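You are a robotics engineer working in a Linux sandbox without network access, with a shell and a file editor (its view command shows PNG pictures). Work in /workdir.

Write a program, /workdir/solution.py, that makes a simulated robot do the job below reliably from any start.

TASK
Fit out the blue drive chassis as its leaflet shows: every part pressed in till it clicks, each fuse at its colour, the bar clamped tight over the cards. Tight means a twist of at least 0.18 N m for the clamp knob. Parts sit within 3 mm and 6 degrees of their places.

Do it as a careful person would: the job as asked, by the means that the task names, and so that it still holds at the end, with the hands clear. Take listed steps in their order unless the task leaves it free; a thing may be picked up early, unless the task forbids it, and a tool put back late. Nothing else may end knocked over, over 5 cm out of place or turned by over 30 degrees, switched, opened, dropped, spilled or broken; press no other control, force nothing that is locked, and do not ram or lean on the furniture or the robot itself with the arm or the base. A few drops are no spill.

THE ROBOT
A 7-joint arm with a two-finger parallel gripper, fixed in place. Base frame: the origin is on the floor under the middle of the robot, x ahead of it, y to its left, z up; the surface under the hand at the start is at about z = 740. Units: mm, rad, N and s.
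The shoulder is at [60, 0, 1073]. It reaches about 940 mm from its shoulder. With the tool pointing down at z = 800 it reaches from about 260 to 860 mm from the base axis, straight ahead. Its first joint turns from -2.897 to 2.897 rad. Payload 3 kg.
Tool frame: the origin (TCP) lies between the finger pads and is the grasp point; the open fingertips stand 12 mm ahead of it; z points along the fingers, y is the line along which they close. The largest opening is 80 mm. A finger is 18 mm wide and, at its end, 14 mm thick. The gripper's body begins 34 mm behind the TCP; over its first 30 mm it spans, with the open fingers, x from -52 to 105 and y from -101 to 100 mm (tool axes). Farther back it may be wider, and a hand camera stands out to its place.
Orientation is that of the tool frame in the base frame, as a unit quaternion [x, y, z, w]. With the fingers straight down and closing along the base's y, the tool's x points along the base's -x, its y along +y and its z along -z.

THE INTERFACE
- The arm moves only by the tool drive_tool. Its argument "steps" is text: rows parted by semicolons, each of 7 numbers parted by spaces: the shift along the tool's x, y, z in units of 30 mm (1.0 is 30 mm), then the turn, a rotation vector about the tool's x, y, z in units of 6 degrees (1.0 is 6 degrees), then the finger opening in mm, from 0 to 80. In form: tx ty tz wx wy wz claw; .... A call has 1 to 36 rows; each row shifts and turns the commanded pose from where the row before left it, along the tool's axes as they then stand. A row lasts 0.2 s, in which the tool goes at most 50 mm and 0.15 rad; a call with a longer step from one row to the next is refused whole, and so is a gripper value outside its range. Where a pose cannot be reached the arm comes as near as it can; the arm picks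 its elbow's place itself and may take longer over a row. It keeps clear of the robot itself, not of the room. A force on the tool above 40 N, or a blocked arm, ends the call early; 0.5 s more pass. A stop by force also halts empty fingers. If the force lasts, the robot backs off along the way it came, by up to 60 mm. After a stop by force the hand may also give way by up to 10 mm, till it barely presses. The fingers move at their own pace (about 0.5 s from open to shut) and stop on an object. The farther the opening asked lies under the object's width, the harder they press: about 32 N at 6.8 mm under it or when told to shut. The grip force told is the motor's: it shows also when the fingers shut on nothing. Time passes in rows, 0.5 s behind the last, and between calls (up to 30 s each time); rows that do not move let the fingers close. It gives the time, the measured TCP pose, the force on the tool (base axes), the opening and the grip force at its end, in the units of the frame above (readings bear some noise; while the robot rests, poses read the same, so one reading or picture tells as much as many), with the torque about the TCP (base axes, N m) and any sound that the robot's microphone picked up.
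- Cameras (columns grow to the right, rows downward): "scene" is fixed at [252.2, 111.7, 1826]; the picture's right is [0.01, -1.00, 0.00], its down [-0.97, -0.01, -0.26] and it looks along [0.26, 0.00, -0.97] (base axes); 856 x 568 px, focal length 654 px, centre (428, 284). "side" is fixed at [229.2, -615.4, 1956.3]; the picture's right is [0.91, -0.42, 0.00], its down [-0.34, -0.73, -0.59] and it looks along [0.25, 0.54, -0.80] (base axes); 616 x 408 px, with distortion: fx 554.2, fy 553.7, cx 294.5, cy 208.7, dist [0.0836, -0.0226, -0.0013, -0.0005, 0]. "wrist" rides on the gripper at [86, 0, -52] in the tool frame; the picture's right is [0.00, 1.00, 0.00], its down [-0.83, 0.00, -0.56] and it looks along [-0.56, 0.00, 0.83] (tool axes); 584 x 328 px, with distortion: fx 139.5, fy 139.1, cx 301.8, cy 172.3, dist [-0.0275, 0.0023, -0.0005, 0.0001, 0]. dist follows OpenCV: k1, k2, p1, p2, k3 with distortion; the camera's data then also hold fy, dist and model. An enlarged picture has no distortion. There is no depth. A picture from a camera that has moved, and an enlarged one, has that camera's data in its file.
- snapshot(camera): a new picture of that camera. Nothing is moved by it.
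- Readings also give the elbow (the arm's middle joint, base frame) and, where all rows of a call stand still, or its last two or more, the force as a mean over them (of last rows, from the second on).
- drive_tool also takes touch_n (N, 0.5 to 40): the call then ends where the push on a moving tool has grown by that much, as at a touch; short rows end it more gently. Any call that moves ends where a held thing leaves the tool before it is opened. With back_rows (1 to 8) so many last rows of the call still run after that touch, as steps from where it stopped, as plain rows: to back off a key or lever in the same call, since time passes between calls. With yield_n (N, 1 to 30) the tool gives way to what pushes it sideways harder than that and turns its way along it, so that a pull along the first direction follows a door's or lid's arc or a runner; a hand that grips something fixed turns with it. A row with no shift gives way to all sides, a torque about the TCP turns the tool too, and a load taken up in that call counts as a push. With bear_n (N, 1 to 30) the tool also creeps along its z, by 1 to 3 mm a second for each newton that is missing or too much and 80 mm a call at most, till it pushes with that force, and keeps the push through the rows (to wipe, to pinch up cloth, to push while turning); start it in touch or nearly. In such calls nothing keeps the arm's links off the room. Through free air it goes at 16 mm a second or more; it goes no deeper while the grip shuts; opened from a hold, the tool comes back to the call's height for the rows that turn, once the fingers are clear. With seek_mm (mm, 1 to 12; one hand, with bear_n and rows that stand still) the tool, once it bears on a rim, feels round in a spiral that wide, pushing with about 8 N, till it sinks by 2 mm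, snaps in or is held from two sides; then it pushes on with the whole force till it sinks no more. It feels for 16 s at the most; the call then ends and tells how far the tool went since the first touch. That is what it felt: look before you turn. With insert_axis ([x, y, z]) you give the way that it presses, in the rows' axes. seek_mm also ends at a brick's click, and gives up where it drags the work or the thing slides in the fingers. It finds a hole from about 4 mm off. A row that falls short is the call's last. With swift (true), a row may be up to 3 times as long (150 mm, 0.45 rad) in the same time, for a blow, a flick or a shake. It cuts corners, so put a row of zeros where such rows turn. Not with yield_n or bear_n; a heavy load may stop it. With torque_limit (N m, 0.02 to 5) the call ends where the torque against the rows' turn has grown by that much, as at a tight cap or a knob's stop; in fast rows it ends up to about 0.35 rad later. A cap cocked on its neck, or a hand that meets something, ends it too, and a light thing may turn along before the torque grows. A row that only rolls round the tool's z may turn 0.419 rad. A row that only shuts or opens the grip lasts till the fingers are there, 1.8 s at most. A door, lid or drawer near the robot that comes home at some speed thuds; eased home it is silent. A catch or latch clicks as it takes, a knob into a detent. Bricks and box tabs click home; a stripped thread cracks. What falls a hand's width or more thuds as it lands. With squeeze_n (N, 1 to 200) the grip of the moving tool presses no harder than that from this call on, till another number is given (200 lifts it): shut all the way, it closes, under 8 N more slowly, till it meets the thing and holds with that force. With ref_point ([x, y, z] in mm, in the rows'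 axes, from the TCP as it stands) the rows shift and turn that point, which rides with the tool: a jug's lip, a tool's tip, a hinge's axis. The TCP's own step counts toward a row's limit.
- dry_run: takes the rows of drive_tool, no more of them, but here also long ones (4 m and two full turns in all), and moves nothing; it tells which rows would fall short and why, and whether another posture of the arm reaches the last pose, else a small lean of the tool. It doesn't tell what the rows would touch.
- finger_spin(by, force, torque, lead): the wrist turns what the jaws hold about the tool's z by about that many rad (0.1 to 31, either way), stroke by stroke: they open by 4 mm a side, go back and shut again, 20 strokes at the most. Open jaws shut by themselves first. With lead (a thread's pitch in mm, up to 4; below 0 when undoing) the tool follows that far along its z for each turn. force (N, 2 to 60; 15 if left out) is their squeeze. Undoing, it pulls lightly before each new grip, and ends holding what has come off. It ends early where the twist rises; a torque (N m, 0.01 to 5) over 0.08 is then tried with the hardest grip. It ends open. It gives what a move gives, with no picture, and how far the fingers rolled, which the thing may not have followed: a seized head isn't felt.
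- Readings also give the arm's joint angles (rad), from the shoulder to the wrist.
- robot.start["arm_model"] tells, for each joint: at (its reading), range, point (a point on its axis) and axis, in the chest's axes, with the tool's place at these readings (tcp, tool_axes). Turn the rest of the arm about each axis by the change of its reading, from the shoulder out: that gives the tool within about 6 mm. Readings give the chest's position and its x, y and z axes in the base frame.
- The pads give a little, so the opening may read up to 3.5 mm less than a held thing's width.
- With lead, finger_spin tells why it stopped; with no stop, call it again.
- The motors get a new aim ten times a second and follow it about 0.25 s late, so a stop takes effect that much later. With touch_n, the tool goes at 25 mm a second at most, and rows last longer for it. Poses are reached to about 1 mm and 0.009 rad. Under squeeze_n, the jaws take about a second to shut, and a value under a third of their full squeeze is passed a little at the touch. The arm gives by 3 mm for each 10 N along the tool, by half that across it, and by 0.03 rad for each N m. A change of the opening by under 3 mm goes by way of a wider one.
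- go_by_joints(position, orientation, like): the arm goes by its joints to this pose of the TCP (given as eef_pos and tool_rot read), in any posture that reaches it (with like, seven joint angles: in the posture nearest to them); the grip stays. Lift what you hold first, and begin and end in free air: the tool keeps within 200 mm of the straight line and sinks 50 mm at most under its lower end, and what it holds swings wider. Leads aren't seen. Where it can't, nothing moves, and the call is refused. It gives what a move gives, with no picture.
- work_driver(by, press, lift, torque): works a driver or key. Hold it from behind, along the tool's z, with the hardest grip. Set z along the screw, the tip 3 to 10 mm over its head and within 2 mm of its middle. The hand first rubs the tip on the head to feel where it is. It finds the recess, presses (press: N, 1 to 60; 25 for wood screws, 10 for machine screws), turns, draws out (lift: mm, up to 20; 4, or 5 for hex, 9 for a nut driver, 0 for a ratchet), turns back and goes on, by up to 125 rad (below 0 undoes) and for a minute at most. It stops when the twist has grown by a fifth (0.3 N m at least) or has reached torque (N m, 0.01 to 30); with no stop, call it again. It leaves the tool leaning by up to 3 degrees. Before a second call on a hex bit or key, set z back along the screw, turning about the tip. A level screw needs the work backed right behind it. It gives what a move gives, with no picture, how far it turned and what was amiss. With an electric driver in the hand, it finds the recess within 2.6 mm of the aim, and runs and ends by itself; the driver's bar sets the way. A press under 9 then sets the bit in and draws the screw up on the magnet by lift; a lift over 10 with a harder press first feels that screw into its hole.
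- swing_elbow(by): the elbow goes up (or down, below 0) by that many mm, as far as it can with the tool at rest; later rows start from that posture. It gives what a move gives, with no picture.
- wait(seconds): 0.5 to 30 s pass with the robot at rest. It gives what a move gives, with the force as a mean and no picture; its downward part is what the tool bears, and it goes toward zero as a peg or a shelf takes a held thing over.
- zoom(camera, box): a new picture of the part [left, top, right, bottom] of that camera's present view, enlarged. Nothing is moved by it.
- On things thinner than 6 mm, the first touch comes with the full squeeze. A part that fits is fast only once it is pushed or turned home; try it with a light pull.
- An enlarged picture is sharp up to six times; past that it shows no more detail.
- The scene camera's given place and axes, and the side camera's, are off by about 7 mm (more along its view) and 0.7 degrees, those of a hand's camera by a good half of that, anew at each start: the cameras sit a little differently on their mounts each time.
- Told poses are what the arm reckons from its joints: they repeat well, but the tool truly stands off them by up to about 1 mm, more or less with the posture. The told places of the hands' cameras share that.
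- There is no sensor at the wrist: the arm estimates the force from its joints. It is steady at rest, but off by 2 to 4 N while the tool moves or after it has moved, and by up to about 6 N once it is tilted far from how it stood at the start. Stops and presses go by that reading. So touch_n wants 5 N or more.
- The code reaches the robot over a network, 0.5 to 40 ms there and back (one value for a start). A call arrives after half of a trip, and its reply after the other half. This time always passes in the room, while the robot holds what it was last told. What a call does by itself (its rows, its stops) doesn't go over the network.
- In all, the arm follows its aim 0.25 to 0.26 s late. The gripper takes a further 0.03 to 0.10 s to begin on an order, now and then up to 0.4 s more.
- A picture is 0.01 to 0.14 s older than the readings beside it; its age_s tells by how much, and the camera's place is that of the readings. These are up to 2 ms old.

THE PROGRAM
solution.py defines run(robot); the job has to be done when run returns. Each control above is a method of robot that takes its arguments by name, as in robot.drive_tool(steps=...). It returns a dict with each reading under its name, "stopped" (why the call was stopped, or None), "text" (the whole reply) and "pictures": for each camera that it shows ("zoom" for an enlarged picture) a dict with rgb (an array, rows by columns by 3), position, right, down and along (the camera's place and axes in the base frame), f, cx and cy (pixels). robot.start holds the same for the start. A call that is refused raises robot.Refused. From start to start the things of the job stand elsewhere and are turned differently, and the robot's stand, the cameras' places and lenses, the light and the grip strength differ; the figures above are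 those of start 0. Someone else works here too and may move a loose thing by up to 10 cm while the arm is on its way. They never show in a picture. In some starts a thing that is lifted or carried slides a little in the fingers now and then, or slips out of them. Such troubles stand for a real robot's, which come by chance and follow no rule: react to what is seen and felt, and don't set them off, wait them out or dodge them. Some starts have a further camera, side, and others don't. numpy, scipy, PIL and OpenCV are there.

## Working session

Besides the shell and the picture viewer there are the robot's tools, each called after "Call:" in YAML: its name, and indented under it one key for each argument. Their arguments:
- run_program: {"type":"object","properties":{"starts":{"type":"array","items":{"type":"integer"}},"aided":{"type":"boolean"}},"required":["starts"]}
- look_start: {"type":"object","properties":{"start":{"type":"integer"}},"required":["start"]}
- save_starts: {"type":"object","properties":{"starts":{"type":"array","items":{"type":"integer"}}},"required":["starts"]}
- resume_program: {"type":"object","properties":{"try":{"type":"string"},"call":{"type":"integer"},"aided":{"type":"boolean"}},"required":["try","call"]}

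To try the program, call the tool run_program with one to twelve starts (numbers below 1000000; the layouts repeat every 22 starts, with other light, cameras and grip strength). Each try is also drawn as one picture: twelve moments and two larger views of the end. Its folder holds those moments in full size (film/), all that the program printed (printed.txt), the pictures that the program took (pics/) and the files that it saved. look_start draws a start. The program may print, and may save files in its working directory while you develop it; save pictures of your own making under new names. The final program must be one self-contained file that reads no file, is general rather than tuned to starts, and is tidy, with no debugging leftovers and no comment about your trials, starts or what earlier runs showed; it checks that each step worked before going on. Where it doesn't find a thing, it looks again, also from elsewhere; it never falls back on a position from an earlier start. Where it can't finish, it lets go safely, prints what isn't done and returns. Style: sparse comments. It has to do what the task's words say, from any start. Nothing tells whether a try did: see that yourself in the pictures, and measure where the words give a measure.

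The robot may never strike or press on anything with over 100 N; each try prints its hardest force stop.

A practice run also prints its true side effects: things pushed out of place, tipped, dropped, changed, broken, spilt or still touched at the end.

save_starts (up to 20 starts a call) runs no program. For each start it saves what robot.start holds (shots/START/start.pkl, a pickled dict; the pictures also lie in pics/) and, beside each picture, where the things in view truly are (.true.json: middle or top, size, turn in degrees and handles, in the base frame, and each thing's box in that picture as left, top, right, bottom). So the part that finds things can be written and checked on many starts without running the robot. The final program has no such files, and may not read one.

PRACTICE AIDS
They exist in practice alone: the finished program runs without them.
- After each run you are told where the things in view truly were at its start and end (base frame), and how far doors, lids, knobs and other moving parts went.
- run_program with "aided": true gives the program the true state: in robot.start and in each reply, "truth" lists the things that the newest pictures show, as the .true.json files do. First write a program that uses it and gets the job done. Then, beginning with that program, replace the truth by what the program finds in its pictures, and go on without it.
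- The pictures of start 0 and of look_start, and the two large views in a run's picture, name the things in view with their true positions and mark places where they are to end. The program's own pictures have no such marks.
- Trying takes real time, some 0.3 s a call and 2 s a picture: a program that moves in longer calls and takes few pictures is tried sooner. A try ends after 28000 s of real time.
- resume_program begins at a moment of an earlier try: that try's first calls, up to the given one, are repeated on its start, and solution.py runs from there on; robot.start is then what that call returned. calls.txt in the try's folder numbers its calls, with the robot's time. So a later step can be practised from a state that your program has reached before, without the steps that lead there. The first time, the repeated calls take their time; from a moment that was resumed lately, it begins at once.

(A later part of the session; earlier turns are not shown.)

```bash
cd /workdir; cat src/65_finder.py src/45_ground.py
```

```text
# ---------------------------------------------------------------- keeping track of the parts

class Finder:
    """Keeps the scene's list of parts true."""
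    SURVEY = ((-240, 310), (-240, 90), (-240, -130), (-240, -350), (-60, -390), (110, -360),
              (80, -170), (-60, -170), (-60, 180), (-50, 360), (90, 250))
    SURE, LIKELY, OWN_SIDE = .62, .4, -410

    def __init__(self, cell):
        self.cell, self.scene = cell, cell.scene

    def survey(self):
        for x, y in self.SURVEY:
            self.cell.look(np.array([x, y, 0.]), 390, 2.4, yaws=[0])
        return list(self.scene.pictures)

    def take_stock(self):
        scene = self.scene
        overview = self.survey()
        scene.find_fixtures()
        self.find_cards()
        scene.clutter = clutter_map(overview, scene.solids(), scene.clutter)
        if self.find_bar():
            scene.fixtures["rests"] = (RESTS, scene.parts[-1].T)
        self.search(SMALL_PARTS)
        scene.clutter = clutter_map(overview, scene.solids(), scene.clutter)

    def missing(self, kind):
        return sum(wanted is kind for wanted, _ in SEATS) - sum(part.kind is kind for part in self.scene.parts)

    def add(self, part):
        note("found", part.kind.name, part.middle, "up", part.T[2, :3], "yaw", heading(part.T[:3, 0]), "merit", part.merit)  #dbg
        self.scene.parts.append(part)
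        return part

    def find_cards(self):
        """Finds the cards, which lean a little in their slots, and the rack by them."""
        rack, foot = self.scene.spot_rack(), shift(z=-76)
        slots = [shift(0, k * RACK_PITCH, RACK_CARD_TOP) for k in range(-2, 3)]
        views = self.cell.views(apply(rack, 60 * Z), 3, 280, 3)
        cards = [Part(AXIS_CARD, rack @ slot) for slot in slots]
        for reach in (7, 2):
            for i, slot in enumerate(slots):
                others = RACK.placed(rack) + [solid for card in cards if card is not cards[i] for solid in card.solids]
                top = apply(rack @ slot, -5 * Z)[None]
                kind = max(CARDS, key=lambda kind: sum(p.read(p.mask(kind.colours[0]), top)[0] for p in views))
                guesses = [slide_onto(kind.shape, rack @ slot @ foot @ turn(X, angle) @ inv(foot), picture, reach, others)
                           for angle in (-2.2, 2.2) for picture in views]
                tries = [refine(kind, T, views, others, (1.5, 1.5, .7, .02, .01, .03), (2, 1.2, .8)) for T in guesses]
                cards[i] = max(tries + [cards[i]], key=lambda card: card.merit)
            off = np.median([untwist(inv(rack @ slot @ foot) @ card.T @ foot) for card, slot in zip(cards, slots)], 0)
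            rack = rack @ twist(off * (1, 1, 0, 0, 0, 1))
        self.scene.fixtures["rack"] = (RACK, rack)
        self.accept(cards, .2)

    def find_bar(self):
        scene, area = self.scene, grid(-420, 280, -520, 440, 2)
        for level in (20, 8):
            T = spot_flat(BAR.shape, level, scene.pictures, area, range(0, 180, 2))
            T, _ = fit(BAR.shape, T, scene.pictures, (5, 5, 6, .03, .04, .03), (4, 3, 2, 1.5), scene.solids())
            if self.confirm(Part(BAR, T)):
                return True
        return False

    def confirm(self, guess):
        """Adds a part that stands about where it was thought to."""
        views = self.cell.views(guess.middle, 3, *((270, 2.6) if guess.kind is BAR else ()))
        part = views and refine(guess.kind, guess.T, views, self.scene.around(guess.middle))
        note("confirm", guess.kind.name, guess.middle, part and part.merit)  #dbg
        return part and part.merit > (self.SURE if part.kind in SMALL_PARTS else self.LIKELY) and self.add(part)

    def examine(self, point, kinds):
        """The part that best explains close pictures of a point."""
        scene, best = self.scene, None
        for count in (3, 5):
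            views = self.cell.views(point, count)
            if not views:
                break
            tries = [locate(kind, point, views, scene.around(point), scene.floors(kind, point)) for kind in kinds]
            tries += [(refine(best.kind, best.T, views, scene.around(point)), 0)] if best else []
            for part, _ in tries:
                part.merit -= .08 * np.clip(scene.overlap(part) - 2, 0, 6)
            best, lead = max(tries, key=lambda found: found[0].merit)
            note("examine", point, [(p.kind.name, round(p.merit, 2), round(l, 2)) for p, l in tries], [v.number for v in views])  #dbg
            if best.merit < .2 or best.merit > self.SURE and lead > .03:
                break
            point = best.middle
        return best

    def search(self, kinds, near=None):
        """Examines the spots of the right colours until no part of these kinds is missing."""
        for colour in dict.fromkeys(kind.colours[0] for kind in kinds):
            rivals = [kind for kind in SMALL_PARTS + CARDS if kind.colours[0] == colour]
            wanted, reserve = [kind for kind in kinds if kind in rivals], []
            spots = self.scene.candidates(colour, near)[:sum(map(self.missing, rivals)) + 5]
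            note("spots", colour, [p.round().astype(int).tolist() for p in spots])  #dbg
            for point in spots:
                if any(map(self.missing, wanted)) and self.is_new(point):
                    part = self.examine(point, rivals)
                    if part and part.merit > self.SURE:
                        self.accept([part])
                    elif part and part.merit > self.LIKELY and part.middle[1] > self.OWN_SIDE:
                        reserve.append(part)
                    else:
                        self.scene.blanks.append(point)
            self.accept(sorted(reserve, key=lambda part: -part.merit))

    def is_new(self, point):
        return all(part.solids[0].outside(point) > 2 for part in self.scene.parts)

    def accept(self, parts, least=0.):
        for part in parts:
            if part and part.merit > least and self.missing(part.kind) and self.is_new(part.middle):
                self.add(part)

    def refresh(self, kind, seat):
        """Looks again at the parts in doubt, in the seat for lost ones, and all over if none of the kind is at hand."""
        scene = self.scene
        for part in scene.loose():
            if part.doubted:
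                self.find_again(part)
        lost = [other for other in SMALL_PARTS if self.missing(other)]
        if lost and kind in CLICKING:
            self.accept([self.examine(apply(seat, kind.middle), lost)], self.LIKELY)
        if not scene.loose(kind):
            scene.pictures = []
            overview = self.survey()
            self.find(kind)
            scene.clutter = clutter_map(overview, scene.solids(), scene.clutter)

    def find_again(self, part):
        """Looks for a part where it was last known, then round about."""
        kind, point = part.kind, part.middle
        self.scene.parts.remove(part)
        missing = self.missing(kind)
        if (part.merit or kind is BAR) and self.confirm(part):
            return
        found = kind is not BAR and self.examine(point, [kind])
        self.accept([found], self.SURE)
        if self.missing(kind) == missing:
            eyes = []
            for _ in range(4):
                picture = self.cell.look(point * (1, 1, 0), 340, 1.9, eyes)
                eyes += [picture.eye] if picture else []
            self.find(kind, point)
            self.accept([found], self.LIKELY)

    def find(self, kind, near=None):
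        if kind is BAR:
            self.find_bar()
        else:
            self.search([kind], near)


# ---------------------------------------------------------------- free room

BATCH = 1000


def in_batches(function, poses):
    """The function's results for many poses, a few at a time to spare memory."""
    return np.concatenate([function(poses[first:first + BATCH]) for first in range(0, max(len(poses), 1), BATCH)])


class Ground:
    """A height map of what stands on the table, one cell to the mm, with widened copies."""
    CORNER, SIZE = np.array([-520, -720]), (960, 1360)
    MARGINS = (0, 1, 2, 3, 5, 8, 12)

    def __init__(self, solids, clutter=None):
        self.height = np.zeros(self.SIZE, np.float32) if clutter is None else clutter.copy()
        for solid in solids:
            self.raise_to(solid)

    def raise_to(self, solid):
        low = np.maximum(np.floor(solid.corners.min(0)[:2] - self.CORNER), 0).astype(int)
        high = np.minimum(np.ceil(solid.corners.max(0)[:2] - self.CORNER) + 1, self.SIZE).astype(int)
        if (high <= low).any():
            return
        x, y = np.ogrid[low[0]:high[0], low[1]:high[1]]
        top, bottom = np.inf, -np.inf
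        for (nx, ny, nz), offset in zip(solid.normals, solid.offsets):
            level = (offset + .01 - nx * (x + self.CORNER[0]) - ny * (y + self.CORNER[1])) / (nz or 1e-9)
            top, bottom = (np.minimum(top, level), bottom) if nz >= 0 else (top, np.maximum(bottom, level))
        window = self.height[low[0]:high[0], low[1]:high[1]]
        np.maximum(window, np.where(top >= bottom, top, 0), out=window, casting="unsafe")

    @cached_property
    def widened(self):
        maps, current = {0: self.height}, self.height
        for radius in range(1, self.MARGINS[-1] + 1):
            form = cv2.MORPH_RECT if radius % 5 in (2, 4) else cv2.MORPH_CROSS
            current = cv2.dilate(current, cv2.getStructuringElement(form, (3, 3)))
            if radius in self.MARGINS:
                maps[radius] = current
        return maps

    def cells(self, points):
        index = np.clip((points[..., :2] - self.CORNER + .5).astype(int), 0, np.subtract(self.SIZE, 1))
        return index[..., 0] * self.SIZE[1] + index[..., 1]

    def under(self, points, margin=0):
        return (self.widened[margin] if margin else self.height).take(self.cells(points))

    def room(self, tools, skin, headroom):
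        """For each pose, the widest margin that the skin's points keep; -1 where they touch."""
        if len(tools) > BATCH:
            return in_batches(lambda some: self.room(some, skin, headroom), tools)
        points = apply(tools, skin)
        cells, levels = self.cells(points), points[..., 2]
        room, clear = np.full(len(points), -1), np.arange(len(points))
        for margin in self.MARGINS:
            gaps = levels[clear] - self.widened[margin].take(cells[clear])
            clear = clear[gaps.min(-1) >= headroom(margin)]
            room[clear] = margin
        return room

    def finger_room(self, tools, opening):
        return self.room(tools, finger_skin(round(opening)), lambda margin: .6)

    def palm_room(self, tools):
        return self.room(tools, palm_skin(16), lambda margin: margin)

    def clears_palm(self, tool):
        """A finer check of one pose, which does not miss thin things such as the studs."""
        points = apply(tool, palm_skin(3))
        return (points[:, 2] - self.under(points, 1)).min() > 1

    def hand_room(self, tools, opening, load=None):
        points = np.vstack([palm_skin(16), finger_skin(round(opening))] + ([] if load is None else [load]))
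        return self.room(tools, points, lambda margin: margin)

    def misses_ball(self, centre, radius):
        points = grid(-radius, radius, -radius, radius, 8).reshape(-1, 3) + centre
        spare = radius ** 2 - ((points - centre) ** 2).sum(1)
        return (self.under(points, 5) < centre[2] - np.sqrt(np.maximum(spare, 0)))[spare > 0].all()


@lru_cache(None)
def finger_skin(opening):
    solids = finger_shape(opening).solids
    return np.concatenate([solid.skin(step) for solid, step in zip(solids, (4.5, 9) * 2)])


@lru_cache(None)
def palm_skin(step):
    points = np.concatenate([solid.skin(step) for solid in PALM.solids[:-1]] + [PALM.solids[-1].skin(16)])
    return points[(np.array([solid.outside(points) for solid in PALM.solids]) > -1).all(0)]
```

```bash
cd /workdir; cat src/20_models.py src/35_parts.py
```

```text
# ---------------------------------------------------------------- the kit and the hand

ROW_X, CAGE_X, SOCKET_TOP, BOARD_TOP, GUIDE_TOP = -56.5, 41.5, 23., 12.4, 57.3
CARD_YS, FUSE_YS, RELAY_YS = (64, 32, 0, -32, -64), (125, 98, 71), (33, -12)
BLOCK_YS, POST_YS, POST_TOP, STUD_TOP = (-48, -102, -75, -129), (112.2, -112.2), 100.5, 121.4
TRAY_TOP, RACK_TOP, RACK_PITCH, RACK_CARD_TOP = 17.5, 26., 30., 90.
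TRAY_LENGTH, SLOT_X, TRAY_POCKETS = 198, -71.3, [(3, y) for y in (-57, -19, 19, 57)]


def chassis_shape():
    s = Shape(3.)
    s.box(-96.9, 0, 2.75, 299.1, 0, 22, edges="top side")
    s.box(96.9, 0, 2.75, 299.1, 0, 50, edges="top side")
    s.box(0, 0, 196.6, 299.1, 0, BOARD_TOP, edges="")
    s.print_on_top(oblong(0, 0, 191.1, 293.6), BOARD_TOP)
    for side in (-1, 1):
        low, high = sorted((side * 149.55, side * 146.8))
        s.prism([(0, -98.3), (0, 98.3), (50, 98.3), (22, -98.3)], low, high, axis=1, edges="")
        for y in (low, high):
            s.mark([(-98.3, y, 22), (98.3, y, 50)], Z, False)
        s.box(71.3, side * 157.8, 30, 16.4, 0, 3, edges="")
        s.prism(ring(71.3, side * 158.5, 6, 8), 3, 9, edges="")
        s.box(CAGE_X + side * 42.2, 0, 2.8, 149.2, BOARD_TOP, GUIDE_TOP, edges="top side foot")
        s.box(CAGE_X + side * 37, 0, 7.4, 149.2, BOARD_TOP, GUIDE_TOP - .5, edges="")
        for y in (-48, -16, 16, 48):
            s.print_on_top(oblong(CAGE_X + side * 35.9, y, 5.4, 23.1), GUIDE_TOP)
    for y in POST_YS:
        s.prism(ring(CAGE_X, y, 6.3, 6), BOARD_TOP, POST_TOP, edges="top")
        s.prism(ring(CAGE_X, y, 3, 8), POST_TOP, STUD_TOP, edges="")
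    for y in CARD_YS:
        s.box(CAGE_X, y, 66, 9.9, BOARD_TOP, SOCKET_TOP, edges="top")
        s.mark([(-2.1, y + dy, z) for dy, z in oblong(0, 44.5, 19.8, 8.4)], -X)
    for y in FUSE_YS:
        s.box(ROW_X, y, 34.8, 15, BOARD_TOP, SOCKET_TOP, edges="top side foot", bevel=.5)
        s.mark([(x, y + dy, BOARD_TOP) for x, dy in oblong(-17.3, 0, 10, 24.3)], Z, False)
        for dx in (-8, 8):
            s.print_on_top(oblong(ROW_X + dx, y, 10.2, 3.8), SOCKET_TOP - .3)
    for y in RELAY_YS:
        s.box(ROW_X, y, 31.8, 31.8, BOARD_TOP, SOCKET_TOP, edges="top foot", bevel=.5)
        for dy in (-8, 8):
            s.print_on_top(oblong(ROW_X, y + dy, 26.1, 3.8), SOCKET_TOP - .3)
    for y in BLOCK_YS:
        s.box(ROW_X, y, 35.1, 15.1, BOARD_TOP, SOCKET_TOP + .2, edges="top", bevel=.3)
        s.print_on_top(oblong(ROW_X, y, 29.4, 9.5), SOCKET_TOP)
    return s


def tray_shape():
    s = Shape(3.)
    s.box(0, 0, TRAY_LENGTH, 150, 0, TRAY_TOP, edges="top", bevel=.5)
    holes = [oblong(SLOT_X, y, 26.4, 3.15) for y in (-46, 0, 46)]
    holes += [oblong(x, y, 28.4, 8.25) for x, y in TRAY_POCKETS]
    holes += [oblong(78, y, 22.3, 19) for y in (-35, 35)]
    for hole in holes:
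        s.print_on_top(hole, TRAY_TOP)
    return s


def rack_shape():
    s = Shape(3.)
    s.box(0, 0, 92, 156, 0, RACK_TOP, edges="top", bevel=.5)
    for k in range(-2, 3):
        s.print_on_top(oblong(0, k * RACK_PITCH, 78, 3), RACK_TOP)
    return s


def leaflet_shape():
    s = Shape(3.)
    s.prism([(0, 0), (0, 250), (420, 250), (420, 242)], -210.5, 210.5, axis=1, edges="")
    s.mark([(115, -210.5, 200), (0, -210.5, 0), (0, 210.5, 0), (115, 210.5, 200)], unit(np.array([-1, 0, .58])), False)
    return s


def rests_shape():
    s = Shape()
    for x in (-80, 80):
        s.box(x, 0, 11, 37, -20, -8)
    return s


def plates_shape():
    """The two plates of the neighbouring kit, on their frame."""
    s = Shape(3.)
    for x, top in ((53, 17), (-40, 28)):
        s.box(x, 0, 60, 160, 0, top, edges="top")
    for y in (-52, 52):
        s.box(4, y, 172, 11, 0, 10, edges="")
    return s


def wall_shape():
    s = Shape()
    s.box(400, 0, 180, 1500, 0, 900)
    return s


def add_blade(shape, x, y, width, top, tip):
    a, b = x - width / 2, x + width / 2
    outline = [(top, a), (top, b), (tip + 2.2, b), (tip, b - 1.5), (tip, a + 1.5), (tip + 2.2, a)]
    shape.prism(outline, y - .75, y + .75, axis=1, edges="top bottom")


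def fuse_shape():
    s = Shape()
    s.box(0, 0, 28.8, 8.9, -21.5, 0, bevel=.7)
    for x in (-8, 8):
        add_blade(s, x, 0, 8.3, -21.5, -31.5)
    return s


def relay_shape():
    s = Shape()
    s.box(0, 0, 27.8, 27.8, -26, 0, bevel=1.2)
    for x, y in product((-7.2, 7.2), (-8, 8)):
        add_blade(s, x, y, 6.7, -26, -35.5)
    return s


def block_shape():
    s = Shape()
    s.box(0, 0, 30.9, 13, -18.8, 0, bevel=.8)
    s.box(0, 0, 27, 7.1, -28, -18.8, edges="side bottom")
    for x in (-11.4, -3.8, 3.8, 11.4):
        s.print_on_top(ring(x, 0, 2.7, 8), .2)
        for side in (-1, 1):
            s.mark([(u, side * 6.5, z) for u, z in oblong(x, -8.9, 4.5, 6.2)], side * Y)
    return s


def knob_shape():
    s = Shape()
    s.prism(ring(0, 0, 14.5, 10), -12, 0, edges="top bottom")
    s.prism(ring(0, 0, 8, 10), -17, -12, edges="bottom")
    s.print_on_top(ring(0, 0, 3, 12), 0)
    s.mark([(x, y, -17) for x, y in ring(0, 0, 3, 12)], -Z)
    return s


def bar_shape():
    s = Shape(3.)
    s.box(0, 0, 248, 20, -8, 0, edges="top bottom")
    for x in POST_YS:
        s.print_on_top(ring(x, 0, 3.8, 16), 0)
    return s


def card_shape(heat_sink):
    s = Shape()
    s.box(0, 0, 40, 11.8, -18.3, 0, bevel=1.2)
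    s.box(0, 0, 76, 2.1, -76, -16)
    s.box(-11.3, 0, 36.5, 2.1, -84, -76, edges="bottom")
    if heat_sink:
        s.box(0, -6, 28, 10, -50, -24, edges="top")
    return s


@lru_cache(None)
def finger_shape(opening):
    s = Shape()
    for side in (-1, 1):
        profile = [(0, 12), (14, 12), (14, -4), (26, -24), (26, -34), (0, -34)]
        for part in (profile[:3] + [(0, -4)], [(0, -4)] + profile[2:]):
            s.prism([(side * (opening / 2 + y), z) for y, z in part], -9, 9, axis=0, edges="")
    return s


def palm_shape():
    s = Shape()
    s.prism([(-34, -20), (-34, 20), (-60, 30), (-100, 30), (-100, -30), (-60, -30)], -101, 101, axis=1)
    s.box(-42, 0, 24, 60, -100, -45)
    s.prism([(-45, 97), (-66, 111), (-82, 90), (-60, 74)], -24, 24, axis=1)
    s.box(58, 0, 60, 48, -90, -64)
    s.prism(ring(0, 0, 48, 12), -290, -100)
    return s


CHASSIS, TRAY, RACK, PLATES = chassis_shape(), tray_shape(), rack_shape(), plates_shape()
LEAFLET, RESTS, WALL, PALM = leaflet_shape(), rests_shape(), wall_shape(), palm_shape()


# ---------------------------------------------------------------- kinds of parts

def upright_on(up):
    """The rotation that brings a direction of a part to the top."""
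    up = unit(np.array(up, float))
    return spin(swing(up, Z)) if up[2] > -.999 else turn(X, 180)


@dataclass(eq=False)
class Kind:
    """Size is that of the body, which the fingers may hold; sink is how deep it enters a holder.

    Set down upright on the level, it rights itself from a lean of up to steady degrees.
    """
    name: str
    shape: Shape
    colours: tuple
    size: tuple
    sink: float = 0.
    marks: tuple = ()
    steady: float = 0.
    blades: bool = False
    round: bool = False
    symmetric: bool = True

    @cached_property
    def middle(self):
        return np.array([0, 0, -self.size[2] / 2])

    @cached_property
    def skin(self):
        return np.concatenate([solid.skin(5) for solid in self.shape.solids])

    @cached_property
    def outline(self):
        """A few samples of the coloured edges, for the coarse search."""
        points, along, first, second, _ = self.shape.samples
        bare = (points[:, 2] < -self.size[2] - .1) & self.blades
        keep = np.flatnonzero((first != second).any(1) & ~bare)
        keep = keep[np.linspace(0, len(keep) - 1, 72).astype(int)]
        return points[keep] - self.middle, along[keep], first[keep], second[keep]

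    @cached_property
    def attitudes(self):
        """Ways to stand, lie or lean on the level, with the body's middle over the origin."""
        angles = np.radians(np.arange(0, 181, 15))
        ups = [(np.sin(a), 0, np.cos(a)) for a in angles]
        if not self.round:
            ups += [(0, np.sin(a), np.cos(a)) for a in angles[1:-1]] + list(product((1,), (-1, 1), (-1, 1)))
            ups += [(np.cos(a), np.sin(a), 0) for a in angles[1:-1] if abs(np.cos(a)) > .1]
        if not self.symmetric:
            ups += [(-x, -y, z) for x, y, z in ups if np.hypot(x, y) > .1]
        poses = []
        for up in ups:
            T = upright_on(up) @ shift(*-self.middle)
            T = shift(z=-apply(T, self.shape.corners)[:, 2].min()) @ T
            period = 360 if abs(up[2]) < .999 or not self.symmetric else 36 if self.round else 180
            poses += [turn(Z, yaw) @ T for yaw in range(0, period, 10)]
        return np.array(poses)

    @cached_property
    def lookalikes(self):
        """The turns about the body's middle that leave its outline much the same."""
        turns = [np.eye(4), turn(X, 180)] + ([] if self.symmetric else [turn(Z, 180), turn(Y, 180)])
        if np.ptp(self.size) < 3:
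            turns = [a @ b for a in turns + [turn(axis, way) for axis in (X, Y) for way in (90, -90)]
                     for b in (np.eye(4), turn(Z, 90))]
        return [shift(*self.middle) @ T @ shift(*-self.middle) for T in turns]

    @cached_property
    def faces(self):
        """Points on the body's faces, their normals, and whether they lie on print or holes."""
        half, points, normals = np.array(self.size) / 2, [], []
        for axis, side in product(range(3), (-1, 1)):
            spans = [[side * h] if i == axis else np.linspace(2 - h, h - 2, int(h * 1.3)) for i, h in enumerate(half)]
            face = np.array(list(product(*spans))) + self.middle
            points.append(face)
            normals.append(np.tile(side * np.eye(3)[axis], (len(face), 1)))
        points, normals = np.concatenate(points), np.concatenate(normals)
        flush = abs(self.shape.solids[0].outside(points - 1.5 * normals) + 1.5) < .6
        points, normals = points[flush], normals[flush]
        marked = np.zeros(len(points), bool)
        for centre, size in self.marks:
            marked |= (abs(points - centre) <= np.array(size) / 2).all(1)
        return points, normals, marked


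FUSES = [Kind(f"{colour} fuse", fuse_shape(), (colour,), (28.8, 8.9, 21.5), 10, [((0, 0, 0), (9, 5, 1))], blades=True)
         for colour in ("yellow", "green", "orange")]
RELAY = Kind("relay", relay_shape(), ("dark",), (27.8, 27.8, 26), 9.5,
             [((x, 0, 0), (4.6, 18, 1)) for x in (-3.7, 3.7)], steady=12, blades=True)
BLOCK = Kind("terminal block", block_shape(), ("green",), (30.9, 13, 18.8), 9.2,
             [((x, 0, z), size) for x in (-11.4, -3.8, 3.8, 11.4) for z, size in ((0, (5, 5, 1)), (-8.9, (4.5, 14, 6.2)))],
             steady=5)
KNOB = Kind("knob", knob_shape(), ("dark",), (27.6, 27.6, 12), 13, [((0, 0, 0), (5.5, 5.5, 1))], steady=15, round=True)
BAR = Kind("bar", bar_shape(), (), (248, 20, 8), 24, steady=10)
MAIN_CARD = Kind("main card", card_shape(False), ("red", "green"), (40, 11.8, 18.3), 42, symmetric=False)
AXIS_CARD = Kind("axis card", card_shape(True), ("blue", "green"), (40, 11.8, 18.3), 42, symmetric=False)
CARDS, SMALL_PARTS = [MAIN_CARD, AXIS_CARD], [*FUSES, RELAY, BLOCK, KNOB]
CLICKING = [*CARDS, *FUSES, RELAY, BLOCK]

SEATS = [(kind, shift(CAGE_X, y, 99)) for kind, y in zip([MAIN_CARD] + 4 * [AXIS_CARD], CARD_YS)]
SEATS += [(kind, shift(ROW_X, y, 45.4)) for kind, y in zip(FUSES, FUSE_YS)]
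SEATS += [(RELAY, shift(ROW_X, y, 49)) for y in RELAY_YS] + [(BLOCK, shift(ROW_X, y, 42)) for y in BLOCK_YS]
SEATS += [(BAR, shift(CAGE_X, 0, 108.4) @ turn(Z, 90))] + [(KNOB, shift(CAGE_X, y, 125.3)) for y in POST_YS]


@dataclass(eq=False)
class Part:
    """A part at pose T; while it is held, grasp is the tool's pose in its frame."""
    kind: Kind
    T: np.ndarray
    merit: float = 0.
    fitted: bool = False
    doubted: bool = False
    grasp: np.ndarray = None

    @property
    def middle(self):
        return apply(self.T, self.kind.middle)

    @property
    def levels(self):
        return apply(self.T, self.kind.shape.corners)[:, 2]

    @property
    def solids(self):
        return self.kind.shape.placed(self.T)


def sits_in(kind, T, seat, proud=10.):
    """Whether a part at this pose is in the seat, standing no prouder than that."""
    x, y, z = (T - seat)[:3, 3]
    along = T[:3, 0] @ seat[:3, 0]
    aligned = kind.round or (abs(along) if kind.symmetric else along) > .99
    return aligned and np.hypot(x, y) < (4 if kind.round else 2.5) and -6 < z < proud and lean(T) < (1 if kind is BAR else 6)
```

```bash
cd /workdir; ls runs | tail -20; cat dev/x_pin.py dev/x_pin1.py; cat dev/lg.py; cat runs/045_start73/printed.txt | tail -60
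```

```text
028_start61
029_start61
030_start61
031_start61
032_start61
033_start61
034_start61
035_start61
036_start61
037_start68
037_start73
037_start84
037_start85
039_start73
040_start73
041_start73
042_start73
043_start73
044_start73
045_start73


def setup(robot):
    st = pickle.load(open('/workdir/runs/037_start73/state.pkl', 'rb'))
    now = robot.start
    robot.start = pickle.load(open('/workdir/shots/73/start.pkl', 'rb'))
    job = Job(robot); arm, sc = job.arm, job.scene
    arm.reading = now; arm.aim = arm.tool; arm.opening = arm.width
    arm.mount = st['mount']
    arm.set_frame(st['frame'], st['lens'])
    S = {'chassis':CHASSIS,'wall':WALL,'leaflet':LEAFLET,'other leaflet':LEAFLET,'tray':TRAY,'rack':RACK,'rests':RESTS,'plates':PLATES}
    K = {k.name: k for k in CLICKING + [BAR, KNOB]}
    sc.clutter = cv2.resize(st['clutter'], Ground.SIZE[::-1], interpolation=cv2.INTER_NEAREST)
    sc.fixtures = {k: (S[k], T) for k, T in st['fix'].items()}
    sc.fixtures['tray'] = (TRAY, shift(-25.7, -264.53, .3) @ turn(Z, -.23))
    sc.parts = [Part(K[n], T, m) for n, T, m in st['parts'] if n != 'green fuse']
    for i, (k, T) in enumerate(SEATS[:6]):
        for p in sc.parts:
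            if norm((p.T - T)[:3, 3]) < 2: p.fitted = True; job.done[i] = p
    part = Part(FUSES[1], shift(-67.85, -310.49, 29.61 + 10.75) @ turn(Z, -7.17), .9)
    sc.parts.append(part)
    return job, arm, sc, part


def tell(arm, *a):
    print(*a, "tool", arm.tool[:3, 3], np.degrees(bearing(arm.tool)[0][:2]), "err", (arm.tool - arm.aim)[:3, 3], "F", arm.force, "T", arm.reading["ft_torque"], "w", arm.width, arm.reading["gripper_force"], arm.reading["stopped"])


def again(job, part):
    arm, sc = job.arm, job.scene
    arm.grip(min(80, max(arm.width + 8, 17)))
    arm.nudge(35 * Z, 7)
    sc.doubt(part)
    job.finder.find_again(part)
    sc.find_tray_again()
    part = sc.loose(FUSES[1])[0]
    if part.T[0, 0] < 0: part.T = part.T @ turn(Z, 180)
    print("REL", untwist(inv(sc.place_of("tray")) @ part.T) * (1, 1, 1, 57, 57, 57), part.merit)
    return part


def rel(job, part):
    arm, sc = job.arm, job.scene
    pic = arm.photograph(part.middle, 2.2)
    shape = part.kind.shape
    tray = sc.place_of("tray")
    T = fit(shape, part.T, [pic], (2, 2, 1, .05, .05, .05), (3, 2, 1.2, .8, .6), TRAY.placed(tray))[0]
    part.T = T
    others = shape.placed(T)
    tries = [fit(TRAY, g, [pic], (2, 2, .5, .01, .01, .02), (3, 2, 1.2, .8, .6), others)[0] for g in [tray @ shift(x, y) for x, y in product((0, -3, 3), repeat=2)]]
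    m, tray = max(((agreement(TRAY, [t], [pic], others), t) for t in tries), key=lambda a: a[0])
    sc.fixtures["tray"] = (TRAY, tray)
    print("   rel", untwist(inv(tray) @ T) * (1, 1, 1, 57, 57, 57), round(support(shape, T, pic, TRAY.placed(tray)).mean(), 2), "tray", untwist(tray) * (1, 1, 1, 57, 57, 57), round(m, 2))


def run(robot):
    job, arm, sc, part = setup(robot)
    try:
        job.loosen(part)
        job.complete(6)
    except Exception: traceback.print_exc()
    open("log.txt", "w").write("\n".join(LOG))
    print("\n".join(l[:150] for l in LOG if l.startswith(("# REL", "# TROUBLE", "# DONE", "# tray [", "# plan"))))
import sys,re,glob
run=sys.argv[1]; a=float(sys.argv[2]) if len(sys.argv)>2 else 0; b=float(sys.argv[3]) if len(sys.argv)>3 else 1e9; mode=sys.argv[4] if len(sys.argv)>4 else 'a'
t=0
for l in open(f'/workdir/runs/{run}/log.txt'):
    l=l.rstrip()
    if not l.startswith('#'):
        t=float(l.split()[0])
    if a<=t<=b and (mode!='n' or l.startswith('#')):
        if mode!='q': l=re.sub(r' q \[[^]]*\]','',l)
        l=re.sub(r'np.float64\(([^)]*)\)',r'\1',l); l=re.sub(r' +',' ',l).replace('[ ','[').replace(' ]',']')
        l=l.replace('; the commanded pose is now the measured one','').replace('terminal block','TB')
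        if not l.startswith('#'): l=re.sub(r'(-?\d+\.\d)\d+',r'\1',l) if mode!='q' else l
        print((f'{t:.0f} ' if mode=='n' else '')+l[:230])
At 1125 s the green fuse did not come free.
# tray [ -25.73 -264.38    0.37   -0.1    -0.01   -0.24] 0.89
# REL [-42.18 -46.03  39.84  -0.02  -0.92  -7.28] 0.95
# tray [ -19.59 -264.75    0.31   -0.11    0.12   -0.5 ] 0.92
# REL [-50.71 -46.04  40.    -1.86   1.89 171.02] 1.79
# tray [ -12.2  -264.46    0.2    -0.1     0.15    0.03] 0.9
# REL [-65.33 -47.22  41.65 -17.55   0.2  176.01] 11.24
# tray [  -5.98 -263.9     0.26   -0.08    0.16    0.61] 0.88
# REL [-75.18 -46.42  41.76  -1.04 -10.33  -5.26] 10.29
# plan green fuse [ -78.64 -311.34   31.71] cost 0.19 home True tilt 5.31 opening 20.9 [ 0.61  0.   -3.78]
# tray [  -6.02 -262.95    0.35   -0.13    0.08    0.38] 0.79
# REL [-75.4  -46.31  42.85  -1.14 -10.81  -4.88] 10.86
# tray [  -6.42 -262.69    0.39   -0.1     0.1    -0.01] 0.82
# REL [-72.78 -46.41  39.41  -0.06  -0.21  -1.4 ] 0.2
# tray [  -6.25 -262.65    0.49   -0.07    0.11    0.01] 0.82
# REL [-72.68 -46.25  39.55  -0.23  -0.19  -1.46] 0.31
# tray [  -6.42 -262.63    0.51   -0.06    0.11   -0.08] 0.82
# REL [-72.65 -46.14  39.59  -0.16   0.35 178.23] 0.29
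# tray [  -6.5  -262.73    0.51    0.04    0.16   -0.13] 0.88
# REL [-71.38 -46.16  39.74  -0.21  -1.03   0.14] 0.89
# tray [  -6.5  -262.74    0.41   -0.      0.12   -0.19] 0.84
# REL [ -72.86  -45.39   39.21    0.78   -0.64 -178.09] 0.56
# tray [  -7.56 -262.21    0.41   -0.04    0.12   -0.39] 0.82
# REL [-72.42 -45.54  39.47  -0.12  -0.28   0.3 ] 0.22
# tray [  -8.38 -261.89    0.43   -0.04    0.12   -0.71] 0.82
# REL [-72.77 -45.21  39.45  -0.16  -0.22   0.11] 0.22
# tray [  -8.12 -261.      0.51    0.08    0.09   -1.07] 0.87
# REL [-72.39 -45.2   39.1   -0.49  -0.32   0.68] 0.47
# TROUBLE the green fuse did not come free
```

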